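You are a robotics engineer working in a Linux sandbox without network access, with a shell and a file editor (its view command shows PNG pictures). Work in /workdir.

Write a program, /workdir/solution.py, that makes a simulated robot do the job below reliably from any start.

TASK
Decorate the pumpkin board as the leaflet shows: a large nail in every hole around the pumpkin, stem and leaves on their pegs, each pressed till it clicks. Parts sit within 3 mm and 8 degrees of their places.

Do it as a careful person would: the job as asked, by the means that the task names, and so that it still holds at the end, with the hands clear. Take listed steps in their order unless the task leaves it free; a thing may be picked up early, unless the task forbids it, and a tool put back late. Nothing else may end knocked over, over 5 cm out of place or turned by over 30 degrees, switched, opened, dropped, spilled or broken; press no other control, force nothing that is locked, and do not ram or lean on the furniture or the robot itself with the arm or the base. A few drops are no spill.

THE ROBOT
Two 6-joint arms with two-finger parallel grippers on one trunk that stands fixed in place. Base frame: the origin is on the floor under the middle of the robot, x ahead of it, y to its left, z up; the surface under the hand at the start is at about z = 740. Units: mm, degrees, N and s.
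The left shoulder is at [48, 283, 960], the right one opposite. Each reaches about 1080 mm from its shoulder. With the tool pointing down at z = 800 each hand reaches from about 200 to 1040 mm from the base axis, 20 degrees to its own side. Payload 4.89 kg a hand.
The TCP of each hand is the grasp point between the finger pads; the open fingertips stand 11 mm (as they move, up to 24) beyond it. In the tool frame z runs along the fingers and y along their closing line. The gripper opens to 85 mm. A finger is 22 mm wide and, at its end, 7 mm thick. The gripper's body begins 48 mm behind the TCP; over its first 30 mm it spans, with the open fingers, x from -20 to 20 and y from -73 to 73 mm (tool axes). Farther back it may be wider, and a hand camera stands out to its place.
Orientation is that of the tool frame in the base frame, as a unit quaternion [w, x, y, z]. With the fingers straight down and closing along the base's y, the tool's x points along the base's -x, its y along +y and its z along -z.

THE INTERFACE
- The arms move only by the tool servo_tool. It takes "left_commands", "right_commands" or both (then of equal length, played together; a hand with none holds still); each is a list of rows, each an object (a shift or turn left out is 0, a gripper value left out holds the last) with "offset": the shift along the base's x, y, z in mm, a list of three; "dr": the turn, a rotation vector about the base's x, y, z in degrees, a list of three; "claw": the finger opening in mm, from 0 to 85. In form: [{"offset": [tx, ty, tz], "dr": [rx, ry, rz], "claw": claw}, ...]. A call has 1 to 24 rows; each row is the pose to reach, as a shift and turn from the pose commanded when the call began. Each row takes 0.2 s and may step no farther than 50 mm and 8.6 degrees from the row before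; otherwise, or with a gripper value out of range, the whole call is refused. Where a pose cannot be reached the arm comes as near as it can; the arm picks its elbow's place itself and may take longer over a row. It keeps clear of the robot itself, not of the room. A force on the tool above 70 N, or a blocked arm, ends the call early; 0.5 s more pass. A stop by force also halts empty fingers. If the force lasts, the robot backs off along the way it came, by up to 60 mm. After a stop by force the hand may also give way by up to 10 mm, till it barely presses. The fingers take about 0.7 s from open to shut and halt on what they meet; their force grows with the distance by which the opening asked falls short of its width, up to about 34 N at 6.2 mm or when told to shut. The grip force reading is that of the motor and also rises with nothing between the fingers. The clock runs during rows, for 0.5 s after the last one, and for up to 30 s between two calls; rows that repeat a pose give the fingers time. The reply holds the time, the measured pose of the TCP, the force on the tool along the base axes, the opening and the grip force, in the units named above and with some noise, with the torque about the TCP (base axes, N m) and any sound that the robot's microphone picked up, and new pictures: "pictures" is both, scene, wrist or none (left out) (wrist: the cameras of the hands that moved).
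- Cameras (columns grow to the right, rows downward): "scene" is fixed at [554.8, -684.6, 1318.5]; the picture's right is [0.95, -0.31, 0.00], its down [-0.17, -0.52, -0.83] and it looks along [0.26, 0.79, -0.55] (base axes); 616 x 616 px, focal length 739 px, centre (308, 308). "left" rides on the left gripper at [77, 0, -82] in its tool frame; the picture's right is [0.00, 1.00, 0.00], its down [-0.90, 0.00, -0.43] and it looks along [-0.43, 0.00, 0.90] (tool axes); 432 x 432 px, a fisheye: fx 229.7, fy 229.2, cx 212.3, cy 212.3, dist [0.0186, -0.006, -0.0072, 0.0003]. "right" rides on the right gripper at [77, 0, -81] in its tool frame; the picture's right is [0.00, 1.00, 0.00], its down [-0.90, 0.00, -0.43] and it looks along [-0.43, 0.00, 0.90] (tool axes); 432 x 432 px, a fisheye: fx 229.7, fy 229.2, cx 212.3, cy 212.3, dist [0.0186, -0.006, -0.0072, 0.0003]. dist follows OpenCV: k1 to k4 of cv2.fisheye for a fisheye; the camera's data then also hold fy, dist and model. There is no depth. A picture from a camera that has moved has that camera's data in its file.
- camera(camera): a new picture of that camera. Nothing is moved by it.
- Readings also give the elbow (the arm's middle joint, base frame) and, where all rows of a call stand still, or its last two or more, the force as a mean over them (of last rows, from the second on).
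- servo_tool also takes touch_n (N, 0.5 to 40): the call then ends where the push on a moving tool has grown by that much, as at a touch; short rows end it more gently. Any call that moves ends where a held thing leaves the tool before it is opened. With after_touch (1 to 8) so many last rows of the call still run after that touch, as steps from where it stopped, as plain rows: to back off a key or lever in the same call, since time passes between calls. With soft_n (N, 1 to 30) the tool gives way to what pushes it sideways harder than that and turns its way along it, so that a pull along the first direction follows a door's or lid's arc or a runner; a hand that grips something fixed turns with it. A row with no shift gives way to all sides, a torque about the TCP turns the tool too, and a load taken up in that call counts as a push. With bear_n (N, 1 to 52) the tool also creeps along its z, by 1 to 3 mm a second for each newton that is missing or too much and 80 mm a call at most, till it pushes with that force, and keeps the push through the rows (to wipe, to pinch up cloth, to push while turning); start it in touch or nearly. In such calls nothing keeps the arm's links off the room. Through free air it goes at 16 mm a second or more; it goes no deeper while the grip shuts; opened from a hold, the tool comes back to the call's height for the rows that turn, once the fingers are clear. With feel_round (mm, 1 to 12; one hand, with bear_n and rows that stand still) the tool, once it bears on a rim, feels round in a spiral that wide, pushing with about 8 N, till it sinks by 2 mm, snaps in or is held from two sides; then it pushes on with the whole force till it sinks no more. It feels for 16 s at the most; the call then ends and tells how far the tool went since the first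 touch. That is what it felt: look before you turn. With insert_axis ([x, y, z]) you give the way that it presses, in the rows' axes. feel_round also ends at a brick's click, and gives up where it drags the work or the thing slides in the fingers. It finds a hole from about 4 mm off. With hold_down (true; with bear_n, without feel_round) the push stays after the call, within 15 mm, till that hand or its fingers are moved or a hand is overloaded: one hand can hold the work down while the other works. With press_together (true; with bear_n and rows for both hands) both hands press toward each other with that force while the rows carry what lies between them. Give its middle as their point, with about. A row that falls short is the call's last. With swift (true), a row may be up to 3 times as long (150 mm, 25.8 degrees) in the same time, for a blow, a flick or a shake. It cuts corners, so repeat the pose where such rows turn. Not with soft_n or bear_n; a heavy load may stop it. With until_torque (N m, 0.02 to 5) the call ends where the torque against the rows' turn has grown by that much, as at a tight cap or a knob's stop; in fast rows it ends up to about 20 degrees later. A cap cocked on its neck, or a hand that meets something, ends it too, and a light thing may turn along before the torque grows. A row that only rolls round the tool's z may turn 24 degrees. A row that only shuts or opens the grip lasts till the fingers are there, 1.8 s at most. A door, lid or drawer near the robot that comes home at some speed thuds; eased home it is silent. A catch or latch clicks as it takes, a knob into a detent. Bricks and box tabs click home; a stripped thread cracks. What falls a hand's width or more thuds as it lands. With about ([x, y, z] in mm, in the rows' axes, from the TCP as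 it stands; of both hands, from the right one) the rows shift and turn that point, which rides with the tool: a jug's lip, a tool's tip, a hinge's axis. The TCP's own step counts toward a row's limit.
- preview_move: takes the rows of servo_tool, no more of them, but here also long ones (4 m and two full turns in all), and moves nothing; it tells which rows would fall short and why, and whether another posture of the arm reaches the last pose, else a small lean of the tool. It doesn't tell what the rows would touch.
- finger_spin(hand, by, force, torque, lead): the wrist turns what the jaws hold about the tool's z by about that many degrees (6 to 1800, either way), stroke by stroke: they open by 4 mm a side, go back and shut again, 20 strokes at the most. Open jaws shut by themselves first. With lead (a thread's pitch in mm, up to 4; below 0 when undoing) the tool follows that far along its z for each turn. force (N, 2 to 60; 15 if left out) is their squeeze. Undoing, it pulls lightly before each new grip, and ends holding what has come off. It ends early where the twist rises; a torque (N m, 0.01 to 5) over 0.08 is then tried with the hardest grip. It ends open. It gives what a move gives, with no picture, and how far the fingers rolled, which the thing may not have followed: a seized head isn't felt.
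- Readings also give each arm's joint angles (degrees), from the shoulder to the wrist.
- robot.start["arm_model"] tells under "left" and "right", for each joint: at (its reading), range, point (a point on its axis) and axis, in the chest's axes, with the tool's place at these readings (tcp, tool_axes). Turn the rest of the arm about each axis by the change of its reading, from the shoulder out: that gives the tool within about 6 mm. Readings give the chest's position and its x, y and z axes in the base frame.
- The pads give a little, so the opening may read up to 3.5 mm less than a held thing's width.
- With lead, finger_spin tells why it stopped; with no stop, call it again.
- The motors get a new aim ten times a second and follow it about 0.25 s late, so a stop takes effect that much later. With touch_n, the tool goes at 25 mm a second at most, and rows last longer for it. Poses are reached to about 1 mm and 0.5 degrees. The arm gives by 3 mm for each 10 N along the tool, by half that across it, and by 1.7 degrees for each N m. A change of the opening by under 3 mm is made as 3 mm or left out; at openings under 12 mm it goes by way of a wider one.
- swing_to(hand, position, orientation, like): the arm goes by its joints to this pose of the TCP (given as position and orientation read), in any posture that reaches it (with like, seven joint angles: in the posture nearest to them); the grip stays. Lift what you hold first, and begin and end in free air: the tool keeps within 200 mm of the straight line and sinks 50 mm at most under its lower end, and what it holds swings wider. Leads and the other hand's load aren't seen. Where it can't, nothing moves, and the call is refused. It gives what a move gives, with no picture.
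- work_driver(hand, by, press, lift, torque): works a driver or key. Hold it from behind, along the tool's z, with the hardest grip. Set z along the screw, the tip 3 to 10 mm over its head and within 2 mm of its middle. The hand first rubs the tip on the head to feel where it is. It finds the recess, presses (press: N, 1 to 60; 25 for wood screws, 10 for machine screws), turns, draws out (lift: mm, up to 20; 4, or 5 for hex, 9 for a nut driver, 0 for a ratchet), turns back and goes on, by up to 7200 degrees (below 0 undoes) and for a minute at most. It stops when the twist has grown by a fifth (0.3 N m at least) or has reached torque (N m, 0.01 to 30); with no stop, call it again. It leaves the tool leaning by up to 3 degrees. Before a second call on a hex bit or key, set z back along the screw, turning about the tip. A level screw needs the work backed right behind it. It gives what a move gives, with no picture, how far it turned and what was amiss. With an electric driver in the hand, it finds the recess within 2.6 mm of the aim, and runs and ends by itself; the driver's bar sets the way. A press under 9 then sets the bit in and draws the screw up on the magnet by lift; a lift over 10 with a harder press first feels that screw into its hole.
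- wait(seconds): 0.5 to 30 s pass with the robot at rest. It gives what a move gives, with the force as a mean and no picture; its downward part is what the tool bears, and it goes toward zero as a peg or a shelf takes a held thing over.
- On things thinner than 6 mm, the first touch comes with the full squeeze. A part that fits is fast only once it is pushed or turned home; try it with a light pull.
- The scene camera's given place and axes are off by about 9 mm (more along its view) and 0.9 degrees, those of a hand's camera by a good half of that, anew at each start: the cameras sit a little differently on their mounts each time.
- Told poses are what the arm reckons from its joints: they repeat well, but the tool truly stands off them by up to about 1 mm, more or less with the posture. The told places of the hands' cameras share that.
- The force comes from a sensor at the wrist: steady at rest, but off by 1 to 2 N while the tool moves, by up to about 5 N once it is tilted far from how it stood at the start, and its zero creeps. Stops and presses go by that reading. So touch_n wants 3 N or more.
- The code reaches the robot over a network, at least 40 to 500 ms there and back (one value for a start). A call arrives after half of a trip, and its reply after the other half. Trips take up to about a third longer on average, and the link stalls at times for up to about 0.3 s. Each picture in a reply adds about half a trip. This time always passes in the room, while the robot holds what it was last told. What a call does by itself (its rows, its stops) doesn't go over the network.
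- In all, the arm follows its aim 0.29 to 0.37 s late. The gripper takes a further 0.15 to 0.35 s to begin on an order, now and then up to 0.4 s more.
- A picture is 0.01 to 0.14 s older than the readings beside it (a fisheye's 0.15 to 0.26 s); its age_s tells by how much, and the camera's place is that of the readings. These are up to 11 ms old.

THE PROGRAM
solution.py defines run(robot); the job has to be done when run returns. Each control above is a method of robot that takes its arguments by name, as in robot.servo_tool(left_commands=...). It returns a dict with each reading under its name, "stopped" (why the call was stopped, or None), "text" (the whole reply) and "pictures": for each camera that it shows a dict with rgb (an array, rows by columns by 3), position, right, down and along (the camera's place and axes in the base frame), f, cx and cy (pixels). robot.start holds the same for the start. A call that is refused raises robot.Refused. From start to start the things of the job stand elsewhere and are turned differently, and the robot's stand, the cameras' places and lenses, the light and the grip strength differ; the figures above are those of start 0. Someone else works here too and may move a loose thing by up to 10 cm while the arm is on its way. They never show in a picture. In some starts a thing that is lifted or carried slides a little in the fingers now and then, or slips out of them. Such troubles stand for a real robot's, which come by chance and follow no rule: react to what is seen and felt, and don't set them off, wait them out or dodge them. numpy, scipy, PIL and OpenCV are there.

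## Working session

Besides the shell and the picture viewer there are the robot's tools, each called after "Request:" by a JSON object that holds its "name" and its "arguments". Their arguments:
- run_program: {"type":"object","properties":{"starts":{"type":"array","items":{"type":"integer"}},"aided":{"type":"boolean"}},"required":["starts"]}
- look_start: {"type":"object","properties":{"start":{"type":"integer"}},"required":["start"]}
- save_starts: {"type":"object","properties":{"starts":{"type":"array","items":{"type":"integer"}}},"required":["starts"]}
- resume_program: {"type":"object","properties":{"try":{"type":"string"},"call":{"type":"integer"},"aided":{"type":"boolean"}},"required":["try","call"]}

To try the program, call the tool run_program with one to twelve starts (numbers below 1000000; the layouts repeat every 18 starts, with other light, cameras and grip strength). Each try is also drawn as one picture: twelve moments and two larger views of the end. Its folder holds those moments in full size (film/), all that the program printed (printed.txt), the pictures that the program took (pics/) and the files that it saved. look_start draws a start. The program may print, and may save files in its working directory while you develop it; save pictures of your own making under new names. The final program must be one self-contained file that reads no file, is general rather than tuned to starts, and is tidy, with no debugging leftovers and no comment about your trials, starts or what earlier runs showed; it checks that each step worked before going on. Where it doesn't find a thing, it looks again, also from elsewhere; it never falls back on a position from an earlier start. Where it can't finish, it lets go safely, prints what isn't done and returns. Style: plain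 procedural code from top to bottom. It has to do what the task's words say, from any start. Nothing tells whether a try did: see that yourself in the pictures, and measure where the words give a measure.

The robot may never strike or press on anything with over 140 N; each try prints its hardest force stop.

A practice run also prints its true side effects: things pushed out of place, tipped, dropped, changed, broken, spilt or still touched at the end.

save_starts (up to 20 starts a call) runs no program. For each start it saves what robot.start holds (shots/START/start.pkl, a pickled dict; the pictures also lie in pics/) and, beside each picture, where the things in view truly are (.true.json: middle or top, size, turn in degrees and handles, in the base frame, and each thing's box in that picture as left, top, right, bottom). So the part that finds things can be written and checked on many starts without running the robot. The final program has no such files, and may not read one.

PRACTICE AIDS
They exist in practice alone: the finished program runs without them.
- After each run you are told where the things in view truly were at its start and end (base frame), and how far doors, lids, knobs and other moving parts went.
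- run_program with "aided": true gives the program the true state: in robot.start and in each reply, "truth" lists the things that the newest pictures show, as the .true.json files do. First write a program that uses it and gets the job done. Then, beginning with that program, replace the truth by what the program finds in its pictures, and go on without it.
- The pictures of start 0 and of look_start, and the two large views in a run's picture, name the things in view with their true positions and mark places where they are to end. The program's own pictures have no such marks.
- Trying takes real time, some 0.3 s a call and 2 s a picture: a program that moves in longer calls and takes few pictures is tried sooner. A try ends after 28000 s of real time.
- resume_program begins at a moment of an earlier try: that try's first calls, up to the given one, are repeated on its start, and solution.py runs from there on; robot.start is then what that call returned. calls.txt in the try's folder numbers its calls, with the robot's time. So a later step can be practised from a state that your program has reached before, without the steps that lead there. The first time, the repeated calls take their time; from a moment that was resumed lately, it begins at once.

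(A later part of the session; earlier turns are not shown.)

```bash
cd /workdir; cat src/30_board.py src/40_map.py
```

```text
# ---------------------------------------------------------------- the board

PUMPKIN = PUMPKIN_MIDDLE + PUMPKIN_RADII[:, None] * along(np.arange(60) * 6.0)
PUMPKIN_NORMALS = normals_of(PUMPKIN)
RIM, RIM_NORMALS = edge_points(BOARD_HALF * SQUARE + (-0.95, 0.45), 16)
WHITE_EDGE, INTO_WHITE = np.r_[PUMPKIN, RIM], np.r_[PUMPKIN_NORMALS, -RIM_NORMALS]


def board_top(hand):
    return S['table'][hand] + BOARD_THICK


def board_template(yaw, step):
    """+1 where the board is white and -1 on the pumpkin, centred on the pumpkin."""
    half = round(125 / step)
    template = np.zeros((2 * half + 1, 2 * half + 1), np.float32)
    pose = np.array([0, 0, yaw])
    for outline, value in (((BOARD_HALF - 4) * SQUARE, 1), (PUMPKIN, -1)):
        points = placed(pose, outline - PUMPKIN_MIDDLE) / step + half
        cv2.fillPoly(template, [np.round(points * 16).astype(np.int32)], value, shift=4)
    return template


def search_board(pics, middle, half, yaws, step=3.0):
    """The pose at which the pictures look most like the board, and the correlation there."""
    points = grid(middle, half + 125, step)
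    total, weight = np.zeros(points.shape[:2], np.float32), np.zeros(points.shape[:2], np.float32)
    for pic in pics:
        surface = at_height(points, board_top(pic['hand']))
        near = (np.linalg.norm(surface - pic['place'], axis=-1) / 300).astype(np.float32) ** -8
        near *= visible(pic, surface)
        total += near * np.log(sample(pic, surface, pic['grey']) + 10)
        weight += near
    seen = (weight > 0).astype(np.float32)
    image = total / (weight + 1e-12)
    best = (-1.0, None)
    for yaw in yaws:
        template = board_template(yaw, step)
        area = np.abs(template)
        n, t, i, ii, it = (cv2.matchTemplate(a, b, cv2.TM_CCORR) for a, b in (
            (seen, area), (seen, template), (image, area), (image * image, area), (image, template)))
        n = np.maximum(n, 1)
        spread = np.maximum(n - t * t / n, 0.25 * area.sum()) * np.maximum(ii - i * i / n, 0.01 * n)
        score = (it - i * t / n) / np.sqrt(spread)
        row, column = np.unravel_index(score.argmax(), score.shape)
        if score[row, column] > best[0]:
            centre = points[row + len(template) // 2, column + len(template) // 2]
            best = score[row, column], np.r_[placed(np.r_[centre, yaw], -PUMPKIN_MIDDLE), yaw]
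    return best[1], best[0]


def edge_offsets(pic, layer, points, normals, z, reach):
    """How far along each normal the layer rises most steeply, and by how much it rises there."""
    steps = np.arange(-reach - 2.0, reach + 2.01, 0.25)
    line = at_height(points[:, None] + steps[:, None] * normals[:, None], z)
    profile = sample(pic, line, layer, cv2.INTER_CUBIC)
    slope = ndimage.gaussian_filter1d(profile, 2.0, axis=1, order=1)
    k = 8 + slope[:, 8:-8].argmax(1)
    rows = np.arange(len(points))
    a, b, c = slope[rows, k - 1], slope[rows, k], slope[rows, k + 1]
    offset = steps[k] + 0.25 * np.clip(0.5 * (a - c) / np.minimum(a - 2 * b + c, -1e-6), -1, 1)
    rise = profile[rows, k + 8] - profile[rows, k - 8]
    return offset, np.where(visible(pic, line).all(1), rise, np.nan)


def find_ring(pic, point, reach):
    """The middle of an empty hole's ring near the point, or None."""
    step = 0.25
    r = np.linalg.norm(grid(np.zeros(2), 4.5, step), axis=-1)
    template = cv2.GaussianBlur(np.select([r < 1.7, r < 3.3], [-0.7, 1.0]).astype(np.float32), (0, 0), 2.0)
    z = board_top(pic['hand'])
    patch = at_height(grid(point, reach + 4.5, step), z)
    warm = sample(pic, patch, mixed(pic, (1.5, 0, -0.5)), cv2.INTER_CUBIC)
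    match = cv2.matchTemplate(warm, template, cv2.TM_CCOEFF_NORMED)
    row, column = np.unravel_index(match.argmax(), match.shape)
    if match[row, column] < 0.62 or min(row, column) == 0 or max(row, column) == len(match) - 1:
        return None
    around = (match[row, column - 1:column + 2], match[row - 1:row + 2, column])
    fine = np.array([0.5 * (a - c) / (a - 2 * b + c) for a, b, c in around])
    found = patch[row + len(r) // 2, column + len(r) // 2, :2] + step * fine
    return found if visible(pic, at_height(grid(found, 4, 4), z)).all() else None


def sharpness(pic, points):
    """How finely the picture resolves points of the board: 1 from close above, less from afar or aslant."""
    sight = pic['place'] - at_height(points, board_top(pic['hand']))
    return np.minimum(160 * sight[..., 2] / (sight ** 2).sum(-1), 1)


def fit_board(pic, pose, empty):
    """Fits the board to one picture by the edges of its white and the empty holes' rings; None if they disagree."""
    on_rim = np.arange(len(WHITE_EDGE)) >= len(PUMPKIN)
    rings = {}
    for reach in (7.0, 4.0, 2.0):
        points, normals = placed(pose, WHITE_EDGE), placed(np.r_[0, 0, pose[2]], INTO_WHITE)
        offset, rise = edge_offsets(pic, pic['grey'], points, normals, board_top(pic['hand']), reach)
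        weight = sharpness(pic, points) * np.where(on_rim, 0.7, 1)
        rise[on_rim & (((pic['place'][:2] - points) * normals).sum(1) < 0) | (weight < 0.12)] = np.nan
        good = np.nan_to_num(rise) > 25
        if good.sum() < 16:
            return None
        target = points + offset[:, None] * normals
        if reach == 2.0:
            rings = {k: find_ring(pic, placed(pose, HOLES[k]), 2.5) for k in empty}
            rings = {k: ring for k, ring in rings.items() if ring is not None}
        start = pose

        def misfit(p):
            edges = (weight * ((placed(p, WHITE_EDGE) - target) * normals).sum(1))[good]
            holes = [4 * sharpness(pic, ring) * (placed(p, HOLES[k]) - ring) for k, ring in rings.items()]
            return np.concatenate([edges, *holes, 0.02 * (p - start)])

        fit = least_squares(misfit, pose, loss='cauchy' if reach < 5 else 'soft_l1', f_scale=0.6)
        pose = fit.x
    agreeing = np.abs(fit.fun[:good.sum()]) < np.minimum(0.6, 1.5 * weight[good])
    firmness = np.linalg.svd(normals[good][agreeing], compute_uv=False)
    return pose if agreeing.sum() >= max(16, 0.6 * np.isfinite(rise).sum()) and firmness[1] > 2 else None


def track_board(pic, pose, empty, reach=24):
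    """Like fit_board, from a rougher pose."""
    fit = fit_board(pic, pose, empty)
    if fit is None or np.abs(fit - pose).max() > 3:
        yaws = pose[2] + np.arange(-12, 13, 3.0)
        rough, _ = search_board([pic], placed(pose, PUMPKIN_MIDDLE), reach, yaws, 2.0)
        fit = fit_board(pic, rough, empty)
    return fit


def adjust_mount(hand, pics, pose):
    """Finds how the hand's camera sits, the table's height and the board's pose from views of the rings."""
    yaws = pose[2] + np.arange(-9, 10, 3.0)
    poses = [search_board([pic], placed(pose, PUMPKIN_MIDDLE), 30, yaws, 2.0)[0] for pic in pics]
    for reach in (10, 6, 3):
        views = []
        for pic, guess in zip(pics, poses):
            rings = {i: find_ring(pic, placed(guess, hole), reach) for i, hole in enumerate(HOLES)}
            rings = {i: ring for i, ring in rings.items() if ring is not None}
            if len(rings) >= 3:
                seen = project(pic, at_height(np.array(list(rings.values())), board_top(hand)))
                views.append((pic, HOLES[list(rings)], seen))
        if len(views) < min(5, len(pics)):
            return None

        def misfit(x):
            gaps = [project(pic, at_height(placed(x[6:9], holes), x[9] + BOARD_THICK), x[:6]) - seen
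                    for pic, holes, seen in views]
            return np.r_[np.concatenate(gaps).ravel(), 0.02 * x[:3], 0.2 * x[3:6]]

        fit = least_squares(misfit, np.r_[S['mount'][hand], pose, S['table'][hand]], loss='soft_l1', f_scale=0.3)
        S['mount'][hand], pose, S['table'][hand] = fit.x[:6], fit.x[6:9], fit.x[9]
        poses = [pose] * len(pics)
        for pic in pics:
            mask_fingers(pic)
    return pose if np.percentile(np.abs(fit.fun), 90) < 0.8 else None


# ---------------------------------------------------------------- the table and what stands on it

CORNER, CELLS = np.array([280.0, -780.0]), (1600, 1000)
TALL, WALL, LEAFLET_LEAN = 270.0, 2000.0, 27.0


def cells(step):
    """The middle of every step-th cell of the table's map, which has one cell to the mm."""
    return np.stack(np.meshgrid(np.arange(0, CELLS[1], step), np.arange(0, CELLS[0], step)), -1) + CORNER


def enlarge(layer, step):
    shift = np.array([[step, 0, 0], [0, step, 0]], np.float32)
    return cv2.warpAffine(layer.astype(np.float32), shift, CELLS[::-1], borderMode=cv2.BORDER_REPLICATE)


def lookup(layer, points):
    k = np.round(np.asarray(points)[..., :2] - CORNER).astype(int)
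    return layer[np.clip(k[..., 1], 0, CELLS[0] - 1), np.clip(k[..., 0], 0, CELLS[1] - 1)]


def paint(layer, outline, value, margin=0):
    points = [np.round((outline - CORNER) * 16).astype(np.int32)]
    cv2.fillPoly(layer, points, value, shift=4)
    if margin:
        cv2.polylines(layer, points, True, value, 2 * margin, shift=4)


def grown(layer, radius):
    return cv2.dilate(layer, cv2.getStructuringElement(cv2.MORPH_ELLIPSE, (2 * radius + 1, 2 * radius + 1)))


def learn_table_hue(hand, pics):
    """The table is the bluest large thing in view; all hues are measured from it."""
    hues = np.concatenate([pic['hue'][::4, ::4][pic['clear'][::4, ::4] > 0] for pic in pics])
    hues = hues[hues[:, 2] < 0.2, :2]
    S['table hue'][hand] = np.median(hues[hues.sum(1) < np.median(hues.sum(1))], 0)


def hue_at(pic, points):
    """Red over green and green over blue, beyond the table's; what glares has lost its colour and counts as warm."""
    found, table = sample(pic, points, pic['hue']), S['table hue'][pic['hand']]
    return found[..., :2] - table + found[..., 2:] * (np.maximum(table, 0) + 0.04)


def view_weight(pic, points):
    """Near views from straight above count most."""
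    distance = np.linalg.norm(points - pic['place'], axis=-1)
    return visible(pic, points) * (distance / 200) ** -4 * (np.abs(pic['place'][2] - points[..., 2]) / distance) ** 6


def hue_mosaic(pics, points, height):
    total, weight = np.zeros(points.shape[:-1] + (2,)), np.zeros(points.shape[:-1])
    for pic in pics:
        near = np.linalg.norm(points - pic['place'][:2], axis=-1) < 1.5 * (pic['place'][2] - S['table'][pic['hand']])
        if near.any():
            surface = at_height(points, S['table'][pic['hand']] + height)[near]
            w = view_weight(pic, surface) ** 2
            total[near] += w[:, None] * hue_at(pic, surface)
            weight[near] += w
    return (total / (weight[..., None] + 1e-30)).astype(np.float32), weight > 0


def carve(pics, bare, step):
    """For each cell, the height from which on some view shows the bare table behind it."""
    points = cells(step)
    covered = (lookup(bare, points) == 0) & (lookup(grown(bare, 120), points) > 0)
    levels = np.r_[np.arange(4, 60, 6.0), np.arange(64, TALL, 12.0)]
    column = np.repeat(points[covered][:, None], len(levels), 1)
    free = np.zeros(column.shape[:2], bool)
    open_table = cv2.erode(bare, np.ones((5, 5)))
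    for pic in pics:
        table = S['table'][pic['hand']]
        near = np.linalg.norm(column[:, 0] - pic['place'][:2], axis=1) < 420
        spots = at_height(column[near], table + levels)
        drop = pic['place'][2] - spots[..., 2:]
        behind = pic['place'] + (spots - pic['place']) * (pic['place'][2] - table) / np.maximum(drop, 1)
        free[near] |= (visible(pic, spots) & (drop[..., 0] > 20) & (lookup(open_table, behind) > 0)
                       & (hue_at(pic, spots).sum(-1) < 0.05))
    free = free[:, :-2] & free[:, 1:-1] & free[:, 2:]
    heights = np.where(lookup(bare, points) > 0, 0, TALL).astype(np.float32)
    heights[covered] = np.where(free.any(1), levels[free.argmax(1)], TALL)
    tall = grown(np.where(heights > 80, cv2.medianBlur(heights, 3), 0), 4)
    return enlarge(np.where(heights > 0, np.maximum(heights, tall), 0), step)


def match_outline(likeness, allowed, points, outline, yaws):
    """Where the outline best encloses the likeness, within the allowed cells: pose and score."""
    inside, outside = (likeness * allowed).astype(np.float32), likeness.astype(np.float32)
    step = points[0, 1, 0] - points[0, 0, 0]
    half = int(np.linalg.norm(outline, axis=1).max() / step) + 6
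    best = (np.zeros(3), -1.0)
    for yaw in yaws:
        body = np.zeros((2 * half + 1, 2 * half + 1), np.float32)
        corners = placed(np.array([0, 0, yaw]), outline) / step + half
        cv2.fillPoly(body, [np.round(corners * 16).astype(np.int32)], 1, shift=4)
        band = grown(body, round(8 / step)) - body
        body = cv2.erode(body, np.ones((2, 2)))
        score = cv2.filter2D(inside, -1, body / body.sum()) - cv2.filter2D(outside, -1, band / band.sum())
        row, column = np.unravel_index(score.argmax(), score.shape)
        if score[row, column] > best[1]:
            best = np.r_[points[row, column], yaw], score[row, column]
    return best


def fit_outline(pics, outline, pose, foot, thick, spacing, reaches=(4.0, 2.5, 1.5), tint=1.0):
    """Fits a flat coloured thing's silhouette; returns the pose and the share of its edge that agrees.

    With a tint of 1 only colour counts, so that shadows don't show; with less, brightness counts too.
    """
    points, normals = edge_points(outline, spacing)
    for reach in reaches:
        where, out = placed(pose, points), placed(np.r_[0, 0, pose[2]], normals)
        targets, in_view = [], 0
        for pic in pics:
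            facing = ((pic['place'][:2] - where) * out).sum(1) > 0
            z = S['table'][pic['hand']] + foot + np.where(facing, 0, thick)
            balance = np.exp(S['table hue'][pic['hand']])
            pale = mixed(pic, (-0.5 * tint / balance[0], -0.5 * tint, balance[1]))
            offset, rise = edge_offsets(pic, pale, where, out, z[:, None], reach)
            in_view += np.isfinite(rise).sum()
            good = np.flatnonzero(np.nan_to_num(rise) > 4)
            targets.append((good, where[good] + offset[good, None] * out[good], np.where(facing[good], 0.6, 1.0)))
        index, target, weight = (np.concatenate(column) for column in zip(*targets))
        if len(index) < 8:
            return pose, 0.0
        start = pose
        fit = least_squares(lambda p: np.r_[weight * ((placed(p, points[index]) - target) * out[index]).sum(1),
                                            0.05 * (p - start)], pose, loss='cauchy', f_scale=0.25 * reach)
        pose = fit.x
    return pose, (np.abs(fit.fun[:-3]) < 0.8).sum() / in_view


def find_blocks(pics, heights):
    """The flat wooden blocks, which are as thick as the board."""
    points = cells(3)
    hue, _ = hue_mosaic(pics, points, BOARD_THICK)
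    wood, allowed = np.clip(hue.sum(-1) / 0.1 - 1.2, 0, 1), lookup(heights, points) < 130
    blocks = []
    for _ in range(4):
        pose, score = match_outline(wood, allowed, points, BLOCK, np.arange(0, 180, 6.0))
        if score < 0.45:
            break
        near = sorted(pics, key=lambda pic: np.linalg.norm(pic['place'][:2] - pose[:2]))[:8]
        pose, agreement = fit_outline(near, BLOCK, pose, 0, BOARD_THICK, 8, (6.0, 3.0, 2.0))
        if agreement > 0.5:
            blocks.append(pose)
        allowed &= np.linalg.norm(points - pose[:2], axis=-1) > 60
    return blocks


def follow_block(pose, pics):
    """Updates a block's pose from those pictures that show it from close by; returns whether they do."""
    def shows(pic):
        corners = at_height(placed(pose, 0.7 * BLOCK), board_top(pic['hand']))
        return visible(pic, corners).all() and np.linalg.norm(pic['place'] - corners.mean(0)) < 240

    near = [pic for pic in pics if shows(pic)]
    for shift in [np.zeros(3)] + [np.r_[9 * along(bearing), yaw] for bearing in range(0, 360, 90) for yaw in (-10, 10)]:
        fitted, agreement = fit_outline(near, BLOCK, pose + shift, 0, BOARD_THICK, 4, (8.0, 4.0, 2.0)) if near else (pose, 0)
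        if agreement > 0.7:
            note('block', fitted - pose, agreement) if np.abs(fitted - pose).max() > 2 else None
            pose[:] = fitted
            return True
    return False


def slabs():
    """The board and the blocks, each as its pose and outline."""
    return [(S['board'], BOARD_HALF * SQUARE)] + [(pose, BLOCK) for pose in S['blocks']]


def lean_leaflet(heights, bare):
    """No view gets behind the leaflet, so it is mapped as a wall; it truly leans back from its straight foot."""
    first, row = (S['board'][:2] + (BOARD_HALF + 15, 0) - CORNER).astype(int)
    feet = first + cv2.erode(1 - bare[:, first:], np.ones((1, 40)), anchor=(0, 0)).argmax(1)
    foot = int(np.median(feet[row - 150:row + 150]))
    labels, _ = ndimage.label(ndimage.binary_closing(np.abs(feet - foot) < 8, np.ones(90)))
    rows = labels == labels[row]
    note('leaflet', foot + CORNER[0], rows.sum())
    if 370 < rows.sum() < 520:
        slope = np.clip((np.arange(CELLS[1]) - foot + 5) / np.tan(np.radians(LEAFLET_LEAN)), 0, TALL)[foot - 20:]
        wider = ndimage.binary_dilation(rows, iterations=25)
        heights[wider, foot - 20:] = np.minimum(heights[wider, foot - 20:], slope)
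        heights[rows, foot - 20:] = slope


def table_edges(bare):
    """The map's columns of the table's front and back edges and the row of its left edge; walls stand at the last two."""
    rows = bare[bare.any(1)]
    fronts, backs = rows.argmax(1), CELLS[1] - rows[:, ::-1].argmax(1)
    front = int(np.median(fronts))
    left = np.percentile(CELLS[0] - bare[::-1, front + 40:front + 540].argmax(0), 35)
    return front, int(np.median(backs[backs >= np.percentile(backs, 80)])), int(left)


def map_table(pics):
    """Maps the table's extent, the blocks, and the height of everything that isn't part of the job."""
    hue, seen = hue_mosaic(pics, cells(2), 0)
    covered = ((cv2.GaussianBlur(hue.sum(-1), (0, 0), 1) > 0.06) | ~seen).astype(np.uint8)
    covered = enlarge(cv2.morphologyEx(covered, cv2.MORPH_OPEN, np.ones((4, 4))), 2)
    labels, _ = ndimage.label(covered < 0.5)
    bare = (labels == 1 + np.bincount(labels.ravel())[1:].argmax()).astype(np.uint8)
    paint(bare, placed(S['board'], BOARD_HALF * SQUARE), 0)
    heights = carve(pics, bare, 4)
    S['blocks'] = find_blocks(pics, heights)
    for pose, outline in slabs():
        paint(heights, placed(pose, outline), 0, 22)
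    heights[heights <= 10] = 0
    lean_leaflet(heights, bare)
    front, back, left = table_edges(bare)
    S['front'], S['left'] = CORNER + (front, left)
    heights[:, :front + 27] = 0
    heights[left + 5:] = heights[:, back + 5:] = WALL
    S['others'] = heights
    S['foreign'] = cv2.morphologyEx((heights > 0).astype(np.uint8), cv2.MORPH_OPEN,
                                    cv2.getStructuringElement(cv2.MORPH_ELLIPSE, (55, 55)))


def supports(margin=0):
    """The height of the flat surface under each cell: the table, the board or a block."""
    layer = np.zeros(CELLS, np.float32)
    for pose, outline in slabs():
        paint(layer, placed(pose, outline), BOARD_THICK, margin)
    return layer
```

```bash
cd /workdir; cat src/50_things.py
```

```text
# ---------------------------------------------------------------- finding the parts and the nails

def part_outline(name):
    """The part's outline, anticlockwise, about its hole and in the axes that it has on the board."""
    if name == 'stem':
        return STEM_CORNERS - PEGS[name]
    base, tip = LEAF_ENDS[name] - PEGS[name]
    spine = np.linspace(base, tip, len(LEAF_HALF_WIDTHS))
    across = LEAF_HALF_WIDTHS[:, None] * along(heading_of(tip - base) + 90)
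    return np.r_[spine - across, (spine + across)[-2:0:-1]]


def part_likeness(name, hue):
    red, yellow = hue[..., 0], hue[..., 1]
    if name == 'yellow leaf':
        return np.clip((yellow - 0.55) / 0.2, 0, 1) * (red > 0.08) * (red < 0.5)
    if name == 'green leaf':
        return np.clip((yellow - 0.12) / 0.15, 0, 1) * (red < 0.03)
    return np.clip((red + yellow - 0.1) / 0.12, 0, 1) * (red > 0.4 * yellow) * (red < 0.6)


def find_part(name, pics, points):
    """The part as a dict of its pose, the height that it lies on and whether it leans on something; or None."""
    flat = supports()
    support = lookup(flat, points)
    hue, _ = hue_mosaic(pics, points, support + PART_THICK)
    blocks = np.zeros(CELLS, np.float32)
    for pose in S['blocks']:
        paint(blocks, placed(pose, BLOCK), 1, 4)
    likeness = part_likeness(name, hue) * ((lookup(blocks, points) == 0) | (name != 'stem'))
    allowed = lookup(S['foreign'], points) == 0
    outline = part_outline(name)
    for _ in range(3):
        pose, score = match_outline(likeness, allowed, points, outline, np.arange(0, 360, 8.0))
        if score < 0.45:
            return None
        foot = float(lookup(flat, placed(pose, outline.mean(0))))
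        near = sorted(pics, key=lambda pic: -view_weight(pic, at_height(pose, S['table'][pic['hand']])))[:3]
        fits = [(*fit_outline(near, outline, start, foot + lift, PART_THICK, 3), lift)
                for start in part_starts(name, pose) for lift in (0, 5)]
        fitted, agreement, lift = max(fits, key=lambda fit: fit[1])
        if agreement > 0.45 or agreement > 0.3 and score > 0.7:
            return dict(name=name, pose=fitted, foot=foot, stance='lying', leaning=lift > 0 or agreement < 0.7, score=1.0, lead=1.0)
        allowed &= np.linalg.norm(points - placed(pose, outline.mean(0)), axis=-1) > 20
    return None


def part_starts(name, pose):
    """The pose itself and, since a leaf looks much the same both ways round, its reverse."""
    middle = part_outline(name).mean(0)
    reverse = np.r_[placed(pose, 2 * middle), pose[2] + 180]
    return [pose] if name == 'stem' else [pose, reverse]


def surface_kinds():
    """Labels each cell by the even ground that a lying nail would show against; 0 where there is none."""
    kinds = (grown(S['others'], 2) < 12).astype(np.uint8)
    kinds[:, :int(S['front'] - CORNER[0]) + 25] = 0
    board = S['board']
    for pose, outline, kind in [(board, BOARD_HALF * SQUARE, 2)] + [(pose, BLOCK, 4) for pose in S['blocks']]:
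        paint(kinds, placed(pose, outline), 0, 2 if kind == 2 else 1)
        paint(kinds, placed(pose, outline - 3 * np.sign(outline)), kind)
    for y in PLANK_LINES:
        paint(kinds, placed(board, SQUARE * [BOARD_HALF, 1] + [0, y]), 0)
    paint(kinds, placed(board, PUMPKIN + 1.2 * PUMPKIN_NORMALS), 0)
    paint(kinds, placed(board, PUMPKIN - 2.2 * PUMPKIN_NORMALS), 3)
    for hole in HOLES:
        paint(kinds, placed(board, hole + 3.8 * along(np.arange(0, 360, 30))), 0)
    for name, peg in PEGS.items():
        paint(kinds, placed(board, peg + part_outline(name)), 0, 5)
    for part in S['loose']:
        if part['name'] in PEGS and part['score'] > SURE:
            paint(kinds, placed(part['pose'], part_outline(part['name'])), 0, 2)
    return kinds


def relief(pics, points, step, kinds, flat):
    """Fine light and dark marks at the points (x, y, height over the table), and where they are seen."""
    total, weight = np.zeros(points.shape[:2], np.float32), np.zeros(points.shape[:2], np.float32)
    for pic in pics:
        table = S['table'][pic['hand']]
        near = np.maximum(*(np.abs(points[..., k] - pic['place'][k]) for k in (0, 1))) < 1.1 * (pic['place'][2] - table)
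        if not near.any():
            continue
        window = ndimage.find_objects(near.astype(np.uint8))[0]
        spots = points[window] + table * UP
        sight = (pic['place'] - spots) / (pic['place'][2] - spots[..., 2:])
        rise = points[window][..., 2:]
        kind = lookup(kinds, spots)
        ground = lookup(flat, spots)
        usable = visible(pic, spots) & (lookup(kinds, spots - sight * (rise - ground[..., None])) == kind)
        usable &= lookup(flat, spots + sight * np.maximum(BOARD_THICK + 1.5 - rise, 0)) <= ground
        warmth = hue_at(pic, spots).sum(-1)
        usable &= (warmth < 0.3) | (kind == 4)
        light = np.log(np.maximum(sample(pic, spots, pic['grey'], cv2.INTER_CUBIC), 0) + 25)
        level = np.where(kind == 4, -warmth, light + 1.5 * warmth * (kind == 1))
        marks = np.zeros_like(level)
        for value in np.unique(kind[kind > 0]):
            mask = (usable & (kind == value)).astype(np.float32)
            around, share = (cv2.GaussianBlur(a, (0, 0), 6 / step) for a in (level * mask, mask))
            marks += mask * (level - around / (share + 1e-6))
        w = view_weight(pic, spots) * usable * (kind > 0)
        total[window] += w * marks
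        weight[window] += w
    return total / np.maximum(weight, 0.03), (weight > 0.015).astype(np.float32)


def shifted(image, step, s, t=0.0):
    """The image as it is s mm along its rows and t mm down its columns from each pixel."""
    shift = np.array([[1, 0, -s / step], [0, 1, -t / step]], np.float32)
    return cv2.warpAffine(image, shift, image.shape[::-1])


def ridges(marks, step, length):
    """How much brighter than both its sides a streak of this length along the rows is."""
    line = cv2.GaussianBlur(marks, (0, 0), sigmaX=0.3 * length / step, sigmaY=0.5 / step)
    return line - np.maximum(shifted(line, step, 0, 3.2), shifted(line, step, 0, -3.2))


def shank_strength(marks, step):
    """How well a streak of a nail's length, and no longer, lies along the rows about each pixel."""
    ridge = ridges(marks, step, 9)
    pieces = np.array([shifted(ridge, step, s) for s in (-11, -4, 4, 11)])
    beyond = np.maximum(shifted(ridge, step, -28), 0) + np.maximum(shifted(ridge, step, 28), 0)
    return 0.5 * (pieces.min(0) + pieces.mean(0)) - 0.35 * beyond


PATCH = grid(np.zeros(2), 40, 0.5)[60:-60]


def nail_looks():
    """A lying nail's shank, head, cast shadow and halo over PATCH, for light from all round."""
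    def drawn(outline, blur):
        image = np.zeros(PATCH.shape[:2], np.float32)
        corners = (outline - [HEAD_BACK, 0] - PATCH[0, 0]) * 8 - 0.5
        large = cv2.fillPoly(cv2.resize(image, None, fx=4, fy=4), [np.round(corners + 2).astype(np.int32)], 1)
        return cv2.GaussianBlur(cv2.resize(large, image.shape[::-1], interpolation=cv2.INTER_AREA), (0, 0), 2 * blur)

    shank = np.array([(0, -1.3), (NAIL_LENGTH - 3, -1.3), (NAIL_LENGTH, 0), (NAIL_LENGTH - 3, 1.3), (0, 1.3)])
    heights = HEAD_RADIUS - shank[:, :1] * np.tan(np.radians(NAIL_SLOPE))
    rim = HEAD_RADIUS * along(np.arange(0, 360, 20.0))
    body, head = drawn(shank, 0.6), drawn(SQUARE * [0.8, 5.2], 0.6)
    aside = 1 - np.clip(body + head, 0, 1)
    halo = -(drawn(shank * [1, 2], 2.5) * np.linspace(1.3, 0, PATCH.shape[1]) + drawn(rim, 2.5)) * aside
    looks = []
    for light in [length * along(bearing) for length in (0.5, 1.0) for bearing in range(0, 360, 30)]:
        disc = (HEAD_RADIUS + rim[:, :1]) * light + rim * [0, 1] + np.sign(rim[:, :1] * light[0]) * [0.7, 0]
        cast = np.maximum(drawn(shank * [1, 1.3] + heights * light, 1.0), drawn(disc, 1.0))
        looks.append([body, head, -cast * aside, halo])
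    return np.array(looks, np.float32)


NAIL_LOOKS = nail_looks()
SHANK_HEIGHTS = np.clip(3.4 - PATCH[..., 0] * np.tan(np.radians(NAIL_SLOPE)), 1.2, HEAD_RADIUS)


def nail_patch(pics, pose, foot, ground, height):
    """The marks about a nail's pose and on its level, and where they are seen."""
    points = placed(pose, PATCH)
    marks, seen = relief(pics, at_height(points, foot + height), 0.5, *ground)
    level = lookup(ground[1], points) == foot
    return marks * level, seen * level


def straighten(marks, pose):
    """Moves the pose onto the streak that the patch shows."""
    s, t = np.arange(-15, 15.1, 3.0), np.arange(-3, 3.1, 0.5)
    ridge = np.maximum(ridges(marks, 0.5, 5), 0)[np.ix_(20 + (2 * t).astype(int), 80 + (2 * s).astype(int))]
    share = np.maximum(ridge - 0.5 * ridge.max(0), 0) + 1e-9
    slope, offset = np.polyfit(s, t @ share / share.sum(0), 1, w=np.sqrt(ridge.max(0) + 1e-3))
    return np.r_[placed(pose, [0, offset]), pose[2] + np.degrees(np.arctan(slope))]


def head_strength(marks, seen):
    """For each column of the patch, how clearly a head's rim lies across the middle row."""
    line = cv2.GaussianBlur(marks, (0, 0), 1.1)
    bar = seen * (line - np.maximum(shifted(line, 0.5, 2.8), shifted(line, 0.5, -2.8)))
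    arms = np.array([bar[rows].sum(0) / (seen[rows].sum(0) + 1) for rows in (np.s_[11:16], np.s_[25:30])])
    return np.clip(0.5 * (arms.min(0) + arms.mean(0)), 0, 0.1)


def slide_to_head(marks, seen, heads, pose):
    """Moves the pose along the streak to where a nail, rather than endless stripes, best explains the patch."""
    shifts, shares = np.arange(-16, 17, 2), []
    for shift in shifts:
        window = np.s_[:, 16 + shift:PATCH.shape[1] - 24 + shift]
        w, looks = seen[window], NAIL_LOOKS[..., 16:-24]
        data, model = (w * (a - (w * a).sum(-1, keepdims=True) / (w.sum(-1, keepdims=True) + 1e-6))
                       for a in (np.clip(marks[window], -0.3, 0.3), looks))
        data, model = data.ravel(), model.reshape(len(looks), 4, -1)
        overlap = model @ data
        amounts = np.linalg.solve(model @ model.transpose(0, 2, 1) + np.diag([0.5, 4, 2, 20]), overlap[..., None])[..., 0]
        explained = (amounts * overlap).sum(1) * (amounts[:, 2] + amounts[:, 3] > 0)
        shares.append(explained.max() / (data @ data + 0.012 ** 2 * len(data)) + 3 * heads[39 + shift:46 + shift].max())
    k = int(np.clip(np.argmax(shares), 1, len(shifts) - 2))
    a, b, c = shares[k - 1:k + 2]
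    shift = shifts[k] / 2 + np.clip(0.5 * (a - c) / min(a - 2 * b + c, -1e-9), -1, 1)
    return np.r_[placed(pose, [shift, 0]), pose[2]], max(shares)


def fit_lying_nail(pics, pose, foot, ground):
    """Refines a nail's pose, finds which end is the head, and tells how sure it is of the nail and of that end."""
    def patch_at(at, height):
        return nail_patch(pics, at, foot, ground, height)

    pose = straighten(patch_at(pose, 3.4)[0], pose)
    heads, reverse = head_strength(*patch_at(pose, 8.0)), pose + [0, 0, 180]
    fits = [slide_to_head(*patch_at(start, SHANK_HEIGHTS), ends, start) for start, ends in ((pose, heads), (reverse, heads[::-1]))]
    pose = max(fits, key=lambda fit: fit[1])[0]
    pose = straighten(patch_at(pose, SHANK_HEIGHTS)[0], pose)
    marks, seen = patch_at(pose, SHANK_HEIGHTS)
    pose, share = slide_to_head(marks, seen, head_strength(*patch_at(pose, 8.0)), pose)
    strength = shank_strength(marks, 0.5)[19:22, 76:85].max()
    flanked = min(seen[14:18, 46:90].mean(), seen[23:27, 46:90].mean())
    lead = abs(fits[0][1] - fits[1][1])
    plainness = min(strength / 0.08, 1) * min(0.5 + 2 * lead, 1) if foot else min(0.4 + strength / 0.08, 1)
    score = share * plainness * min(0.3 + 1.5 * flanked, 1)
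    return dict(name='nail', pose=pose, foot=foot, stance='lying', score=score, lead=lead)


def turned_views(images, points, headings):
    """For each heading, the pose of a frame that has it along its rows, and the images in that frame."""
    step, size = points[0, 1, 0] - points[0, 0, 0], int(np.hypot(*points.shape[:2]))
    middle = (points[0, 0] + points[-1, -1]) / 2
    for heading in headings:
        frame = np.r_[placed(np.r_[middle, heading], np.full(2, -step * size / 2)), heading]
        back = np.c_[along(heading), along(heading + 90), (frame[:2] - points[0, 0]) / step]
        yield frame, [cv2.warpAffine(image, back, (size, size), flags=cv2.INTER_LINEAR | cv2.WARP_INVERSE_MAP) for image in images]


def nails_by_streaks(pics, points, ground):
    """Nails that show as light streaks on even ground."""
    marks = relief(pics, at_height(points, lookup(ground[1], points) + 3.4), 1.0, *ground)[0]
    peaks = []
    for frame, (turned,) in turned_views([marks], points, np.arange(0, 180, 6.0)):
        score = shank_strength(turned, 1.0)
        for row, column in np.argwhere((score == cv2.dilate(score, np.ones((7, 21)))) & (score > 0.012)):
            peaks.append((score[row, column], np.r_[placed(frame, [column, row]), frame[2]]))
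    nails, tried = [], []
    for _, pose in sorted(peaks, key=lambda peak: -peak[0]):
        if len(tried) < 100 and not any(same_streak(pose, other) for other in tried):
            tried.append(pose)
            near = sorted(pics, key=lambda pic: -view_weight(pic, at_height(pose, S['table'][pic['hand']])))
            nails.append(fit_lying_nail(near[:8], pose, float(lookup(ground[1], pose)), ground))
    return nails


def edge_field(pics, points, height, kinds):
    """The edges over the board's plain parts, as cosine and sine of twice their normal's heading, and where they are seen."""
    total, weight = 0, 0
    for pic in pics:
        spots = at_height(points, board_top(pic['hand']) + height)
        behind = spots + (spots - pic['place']) * height / (pic['place'][2] - spots[..., 2:])
        level = np.log(np.maximum(sample(pic, spots, pic['grey'], cv2.INTER_CUBIC), 0) + 25)
        down, right = np.gradient(cv2.GaussianBlur(level, (0, 0), 0.7), 0.5)
        w = view_weight(pic, spots) * np.isin(lookup(kinds, behind), (2, 3))
        total += w * (right + 1j * down) ** 2 / (right ** 2 + down ** 2 + 0.04 ** 2)
        weight += w
    field = total / np.maximum(weight, 0.03)
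    return np.dstack([field.real, field.imag, np.minimum(weight / 0.03, 1)]).astype(np.float32)


def nails_by_edges(pics, points, kinds):
    """Nails on the board's white, where they are no lighter than the ground and only their edges show."""
    def mean_over(field, normal, length, width):
        box = cv2.blur(field, (2 * length + 1, 2 * width + 1))
        return box[..., :2] @ along(2 * normal).astype(np.float32) / np.maximum(box[..., 2], 0.6)

    rims = np.concatenate([placed(S['board'], peg + part_outline(name)) for name, peg in PEGS.items()])
    white = points[lookup(kinds, points) == 2]
    if len(white) < 400:
        return []
    points = np.stack(np.meshgrid(*(np.arange(low - 5, high + 5, 0.5) for low, high in zip(white.min(0), white.max(0)))), -1)
    fields = [edge_field(pics, points, height, kinds) for height in (3.4, 7.0)]
    nails = []
    for frame, (low, high) in turned_views(fields, points, np.arange(0, 180, 4.0)):
        sides, bars = mean_over(low, frame[2] + 90, 15, 1), mean_over(high, frame[2], 3, 2)
        pieces = np.array([shifted(sides, 0.5, s, t) for s in (-9, 9) for t in (-1.4, 1.4)])
        beyond = np.maximum(sum(shifted(sides, 0.5, s, t) for s in (-30, 30) for t in (-1.4, 1.4)), 0)
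        shank = 0.5 * (pieces.min(0) + pieces.mean(0)) - 0.15 * beyond
        heads = np.array([shifted(bars, 0.5, s, -3.7) + shifted(bars, 0.5, s, 3.7) for s in (-HEAD_BACK, HEAD_BACK)]) / 2
        score = shank + 0.6 * np.clip(heads.max(0), -0.2, shank) - 0.08
        for row, column in np.argwhere((score == cv2.dilate(score, np.ones((15, 41)))) & (score > 0.15)):
            ends = heads[:, row, column]
            pose = np.r_[placed(frame, [column / 2, row / 2]), frame[2] + 180 * ends.argmax()]
            if (lookup(kinds, placed(pose, np.linspace((-19, 0), (19, 0), 20))) == 2).mean() > 0.2:
                in_shade = np.linalg.norm(rims - pose[:2], axis=1).min() < 18
                nails.append(dict(name='nail', pose=pose, foot=BOARD_THICK, stance='lying', lead=np.ptp(ends),
                                  score=score[row, column] - 0.2 * in_shade))
    return nails


def upright_strength(pics, spot, foot):
    """How clearly most near views show a thin upright streak over the spot."""
    strengths = []
    for pic in sorted(pics, key=lambda pic: np.linalg.norm(pic['place'] - at_height(spot, S['table'][pic['hand']])))[:8]:
        sight = spot - pic['place'][:2]
        across = spot + np.arange(-5, 5.1, 0.5)[:, None] * along(heading_of(sight) + 90)
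        plane = np.array([at_height(across, S['table'][pic['hand']] + foot + height) for height in range(16, 36)])
        if np.linalg.norm(sight) > 25 and visible(pic, plane).all():
            level = np.log(sample(pic, plane, pic['grey']) + 25).reshape(4, 5, -1).mean(1)
            sides = np.array([level[:, 7:14] - level[:, :7], level[:, 7:14] - level[:, 14:]])
            strengths.append(np.median(np.maximum(sides.min(0), -sides.max(0)), 0).max())
    return np.percentile(strengths, 35) if len(strengths) > 1 else 0.0


def nails_on_their_heads(pics, points, ground):
    """Nails that have fallen and stand tip up: a disc on the ground, with a streak over it."""
    down, right = np.gradient(relief(pics, at_height(points, lookup(ground[1], points) + 1), 1.0, *ground)[0])
    rims = np.sort([shifted(c * right + s * down, 1.0, 5.3 * c, 5.3 * s) for c, s in along(np.arange(0, 360, 22.5)).tolist()], 0)
    discs = np.maximum(rims[2:8].mean(0), -rims[-8:-2].mean(0)) / 0.08
    nails = []
    for row, column in np.argwhere((discs == cv2.dilate(discs, np.ones((9, 9)))) & (discs > 0.35)):
        spot = points[row, column]
        foot = float(lookup(ground[1], spot))
        score = min(discs[row, column], upright_strength(pics, spot, foot) / 0.14, 0.9)
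        nails.append(dict(name='nail', pose=np.r_[spot, 0], foot=foot, stance='upended', score=score, lead=1.0))
    return nails


def distinct(nails):
    """Of those that are one and the same nail, the surest."""
    kept = []
    for nail in sorted(nails, key=lambda nail: -nail['score']):
        if not any(same_nail(nail['pose'], other['pose']) for other in kept):
            kept.append(nail)
    return kept


def find_loose_nails(pics, points, least=0.25):
    """The loose nails as dicts of pose (middle, heading from head to tip), foot, stance and score, the surest first."""
    ground = surface_kinds(), supports(1)
    nails = (nails_by_streaks(pics, points, ground) + nails_by_edges(pics, points, ground[0])
             + nails_on_their_heads(pics, points, ground))
    return distinct(nail for nail in nails if nail['score'] > least)


def same_streak(a, b):
    gap = placed(np.r_[0, 0, -b[2]], a[:2] - b[:2])
    return abs(gap[0]) < 26 and abs(gap[1]) < 4 or np.linalg.norm(gap) < 8


def same_nail(a, b):
    """Whether two poses lie on one streak, share their head, or overlap at their upper ends."""
    upper = np.linspace((-HEAD_BACK, 0), (5, 0), 13)
    gaps = np.linalg.norm(placed(a, upper)[:, None] - placed(b, upper), axis=-1)
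    return same_streak(a, b) or gaps[0, 0] < 7 or gaps.min() < 3


def find_standing_nails(pics):
    """Nails that stand in a block, home or partly drawn: their heads hide the wood in every view."""
    nails = []
    r = np.linalg.norm(grid(np.zeros(2), 9, 0.5), axis=-1)
    disc, ring = ((mask / mask.sum()).astype(np.float32) for mask in (r < HEAD_RADIUS - 0.5, (r > 6.5) & (r < 9)))
    for pose, drawn in product(S['blocks'], (0, 4, 8)):
        points = placed(pose, grid(np.zeros(2), 76, 0.5)[76:-76])
        total, weight = np.zeros(points.shape[:2]), np.zeros(points.shape[:2])
        for pic in pics:
            top = board_top(pic['hand'])
            spots = at_height(points, top + NAIL_STANDS + drawn)
            behind = pic['place'] + (spots - pic['place']) * (pic['place'][2] - top) / (pic['place'][2] - spots[..., 2:])
            inside = np.abs(placed(np.r_[0, 0, -pose[2]], behind[..., :2] - pose[:2])) < BLOCK[2] - 2
            w = view_weight(pic, spots) * inside.all(-1)
            total += w * np.clip(hue_at(pic, spots).sum(-1) / 0.18 - 0.7, 0, 1)
            weight += w
        wood = np.where(weight > 0.01, total / (weight + 1e-9), 1).astype(np.float32)
        score = cv2.filter2D(wood, -1, ring) - cv2.filter2D(wood, -1, disc) - 0.003 * drawn
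        for row, column in np.argwhere((score == ndimage.maximum_filter(score, 25)) & (score > 0.55)):
            nails.append(dict(name='nail', pose=np.r_[points[row, column], 0], foot=BOARD_THICK + drawn, stance='standing',
                              score=score[row, column], lead=0.0))
    return distinct(nails)
```

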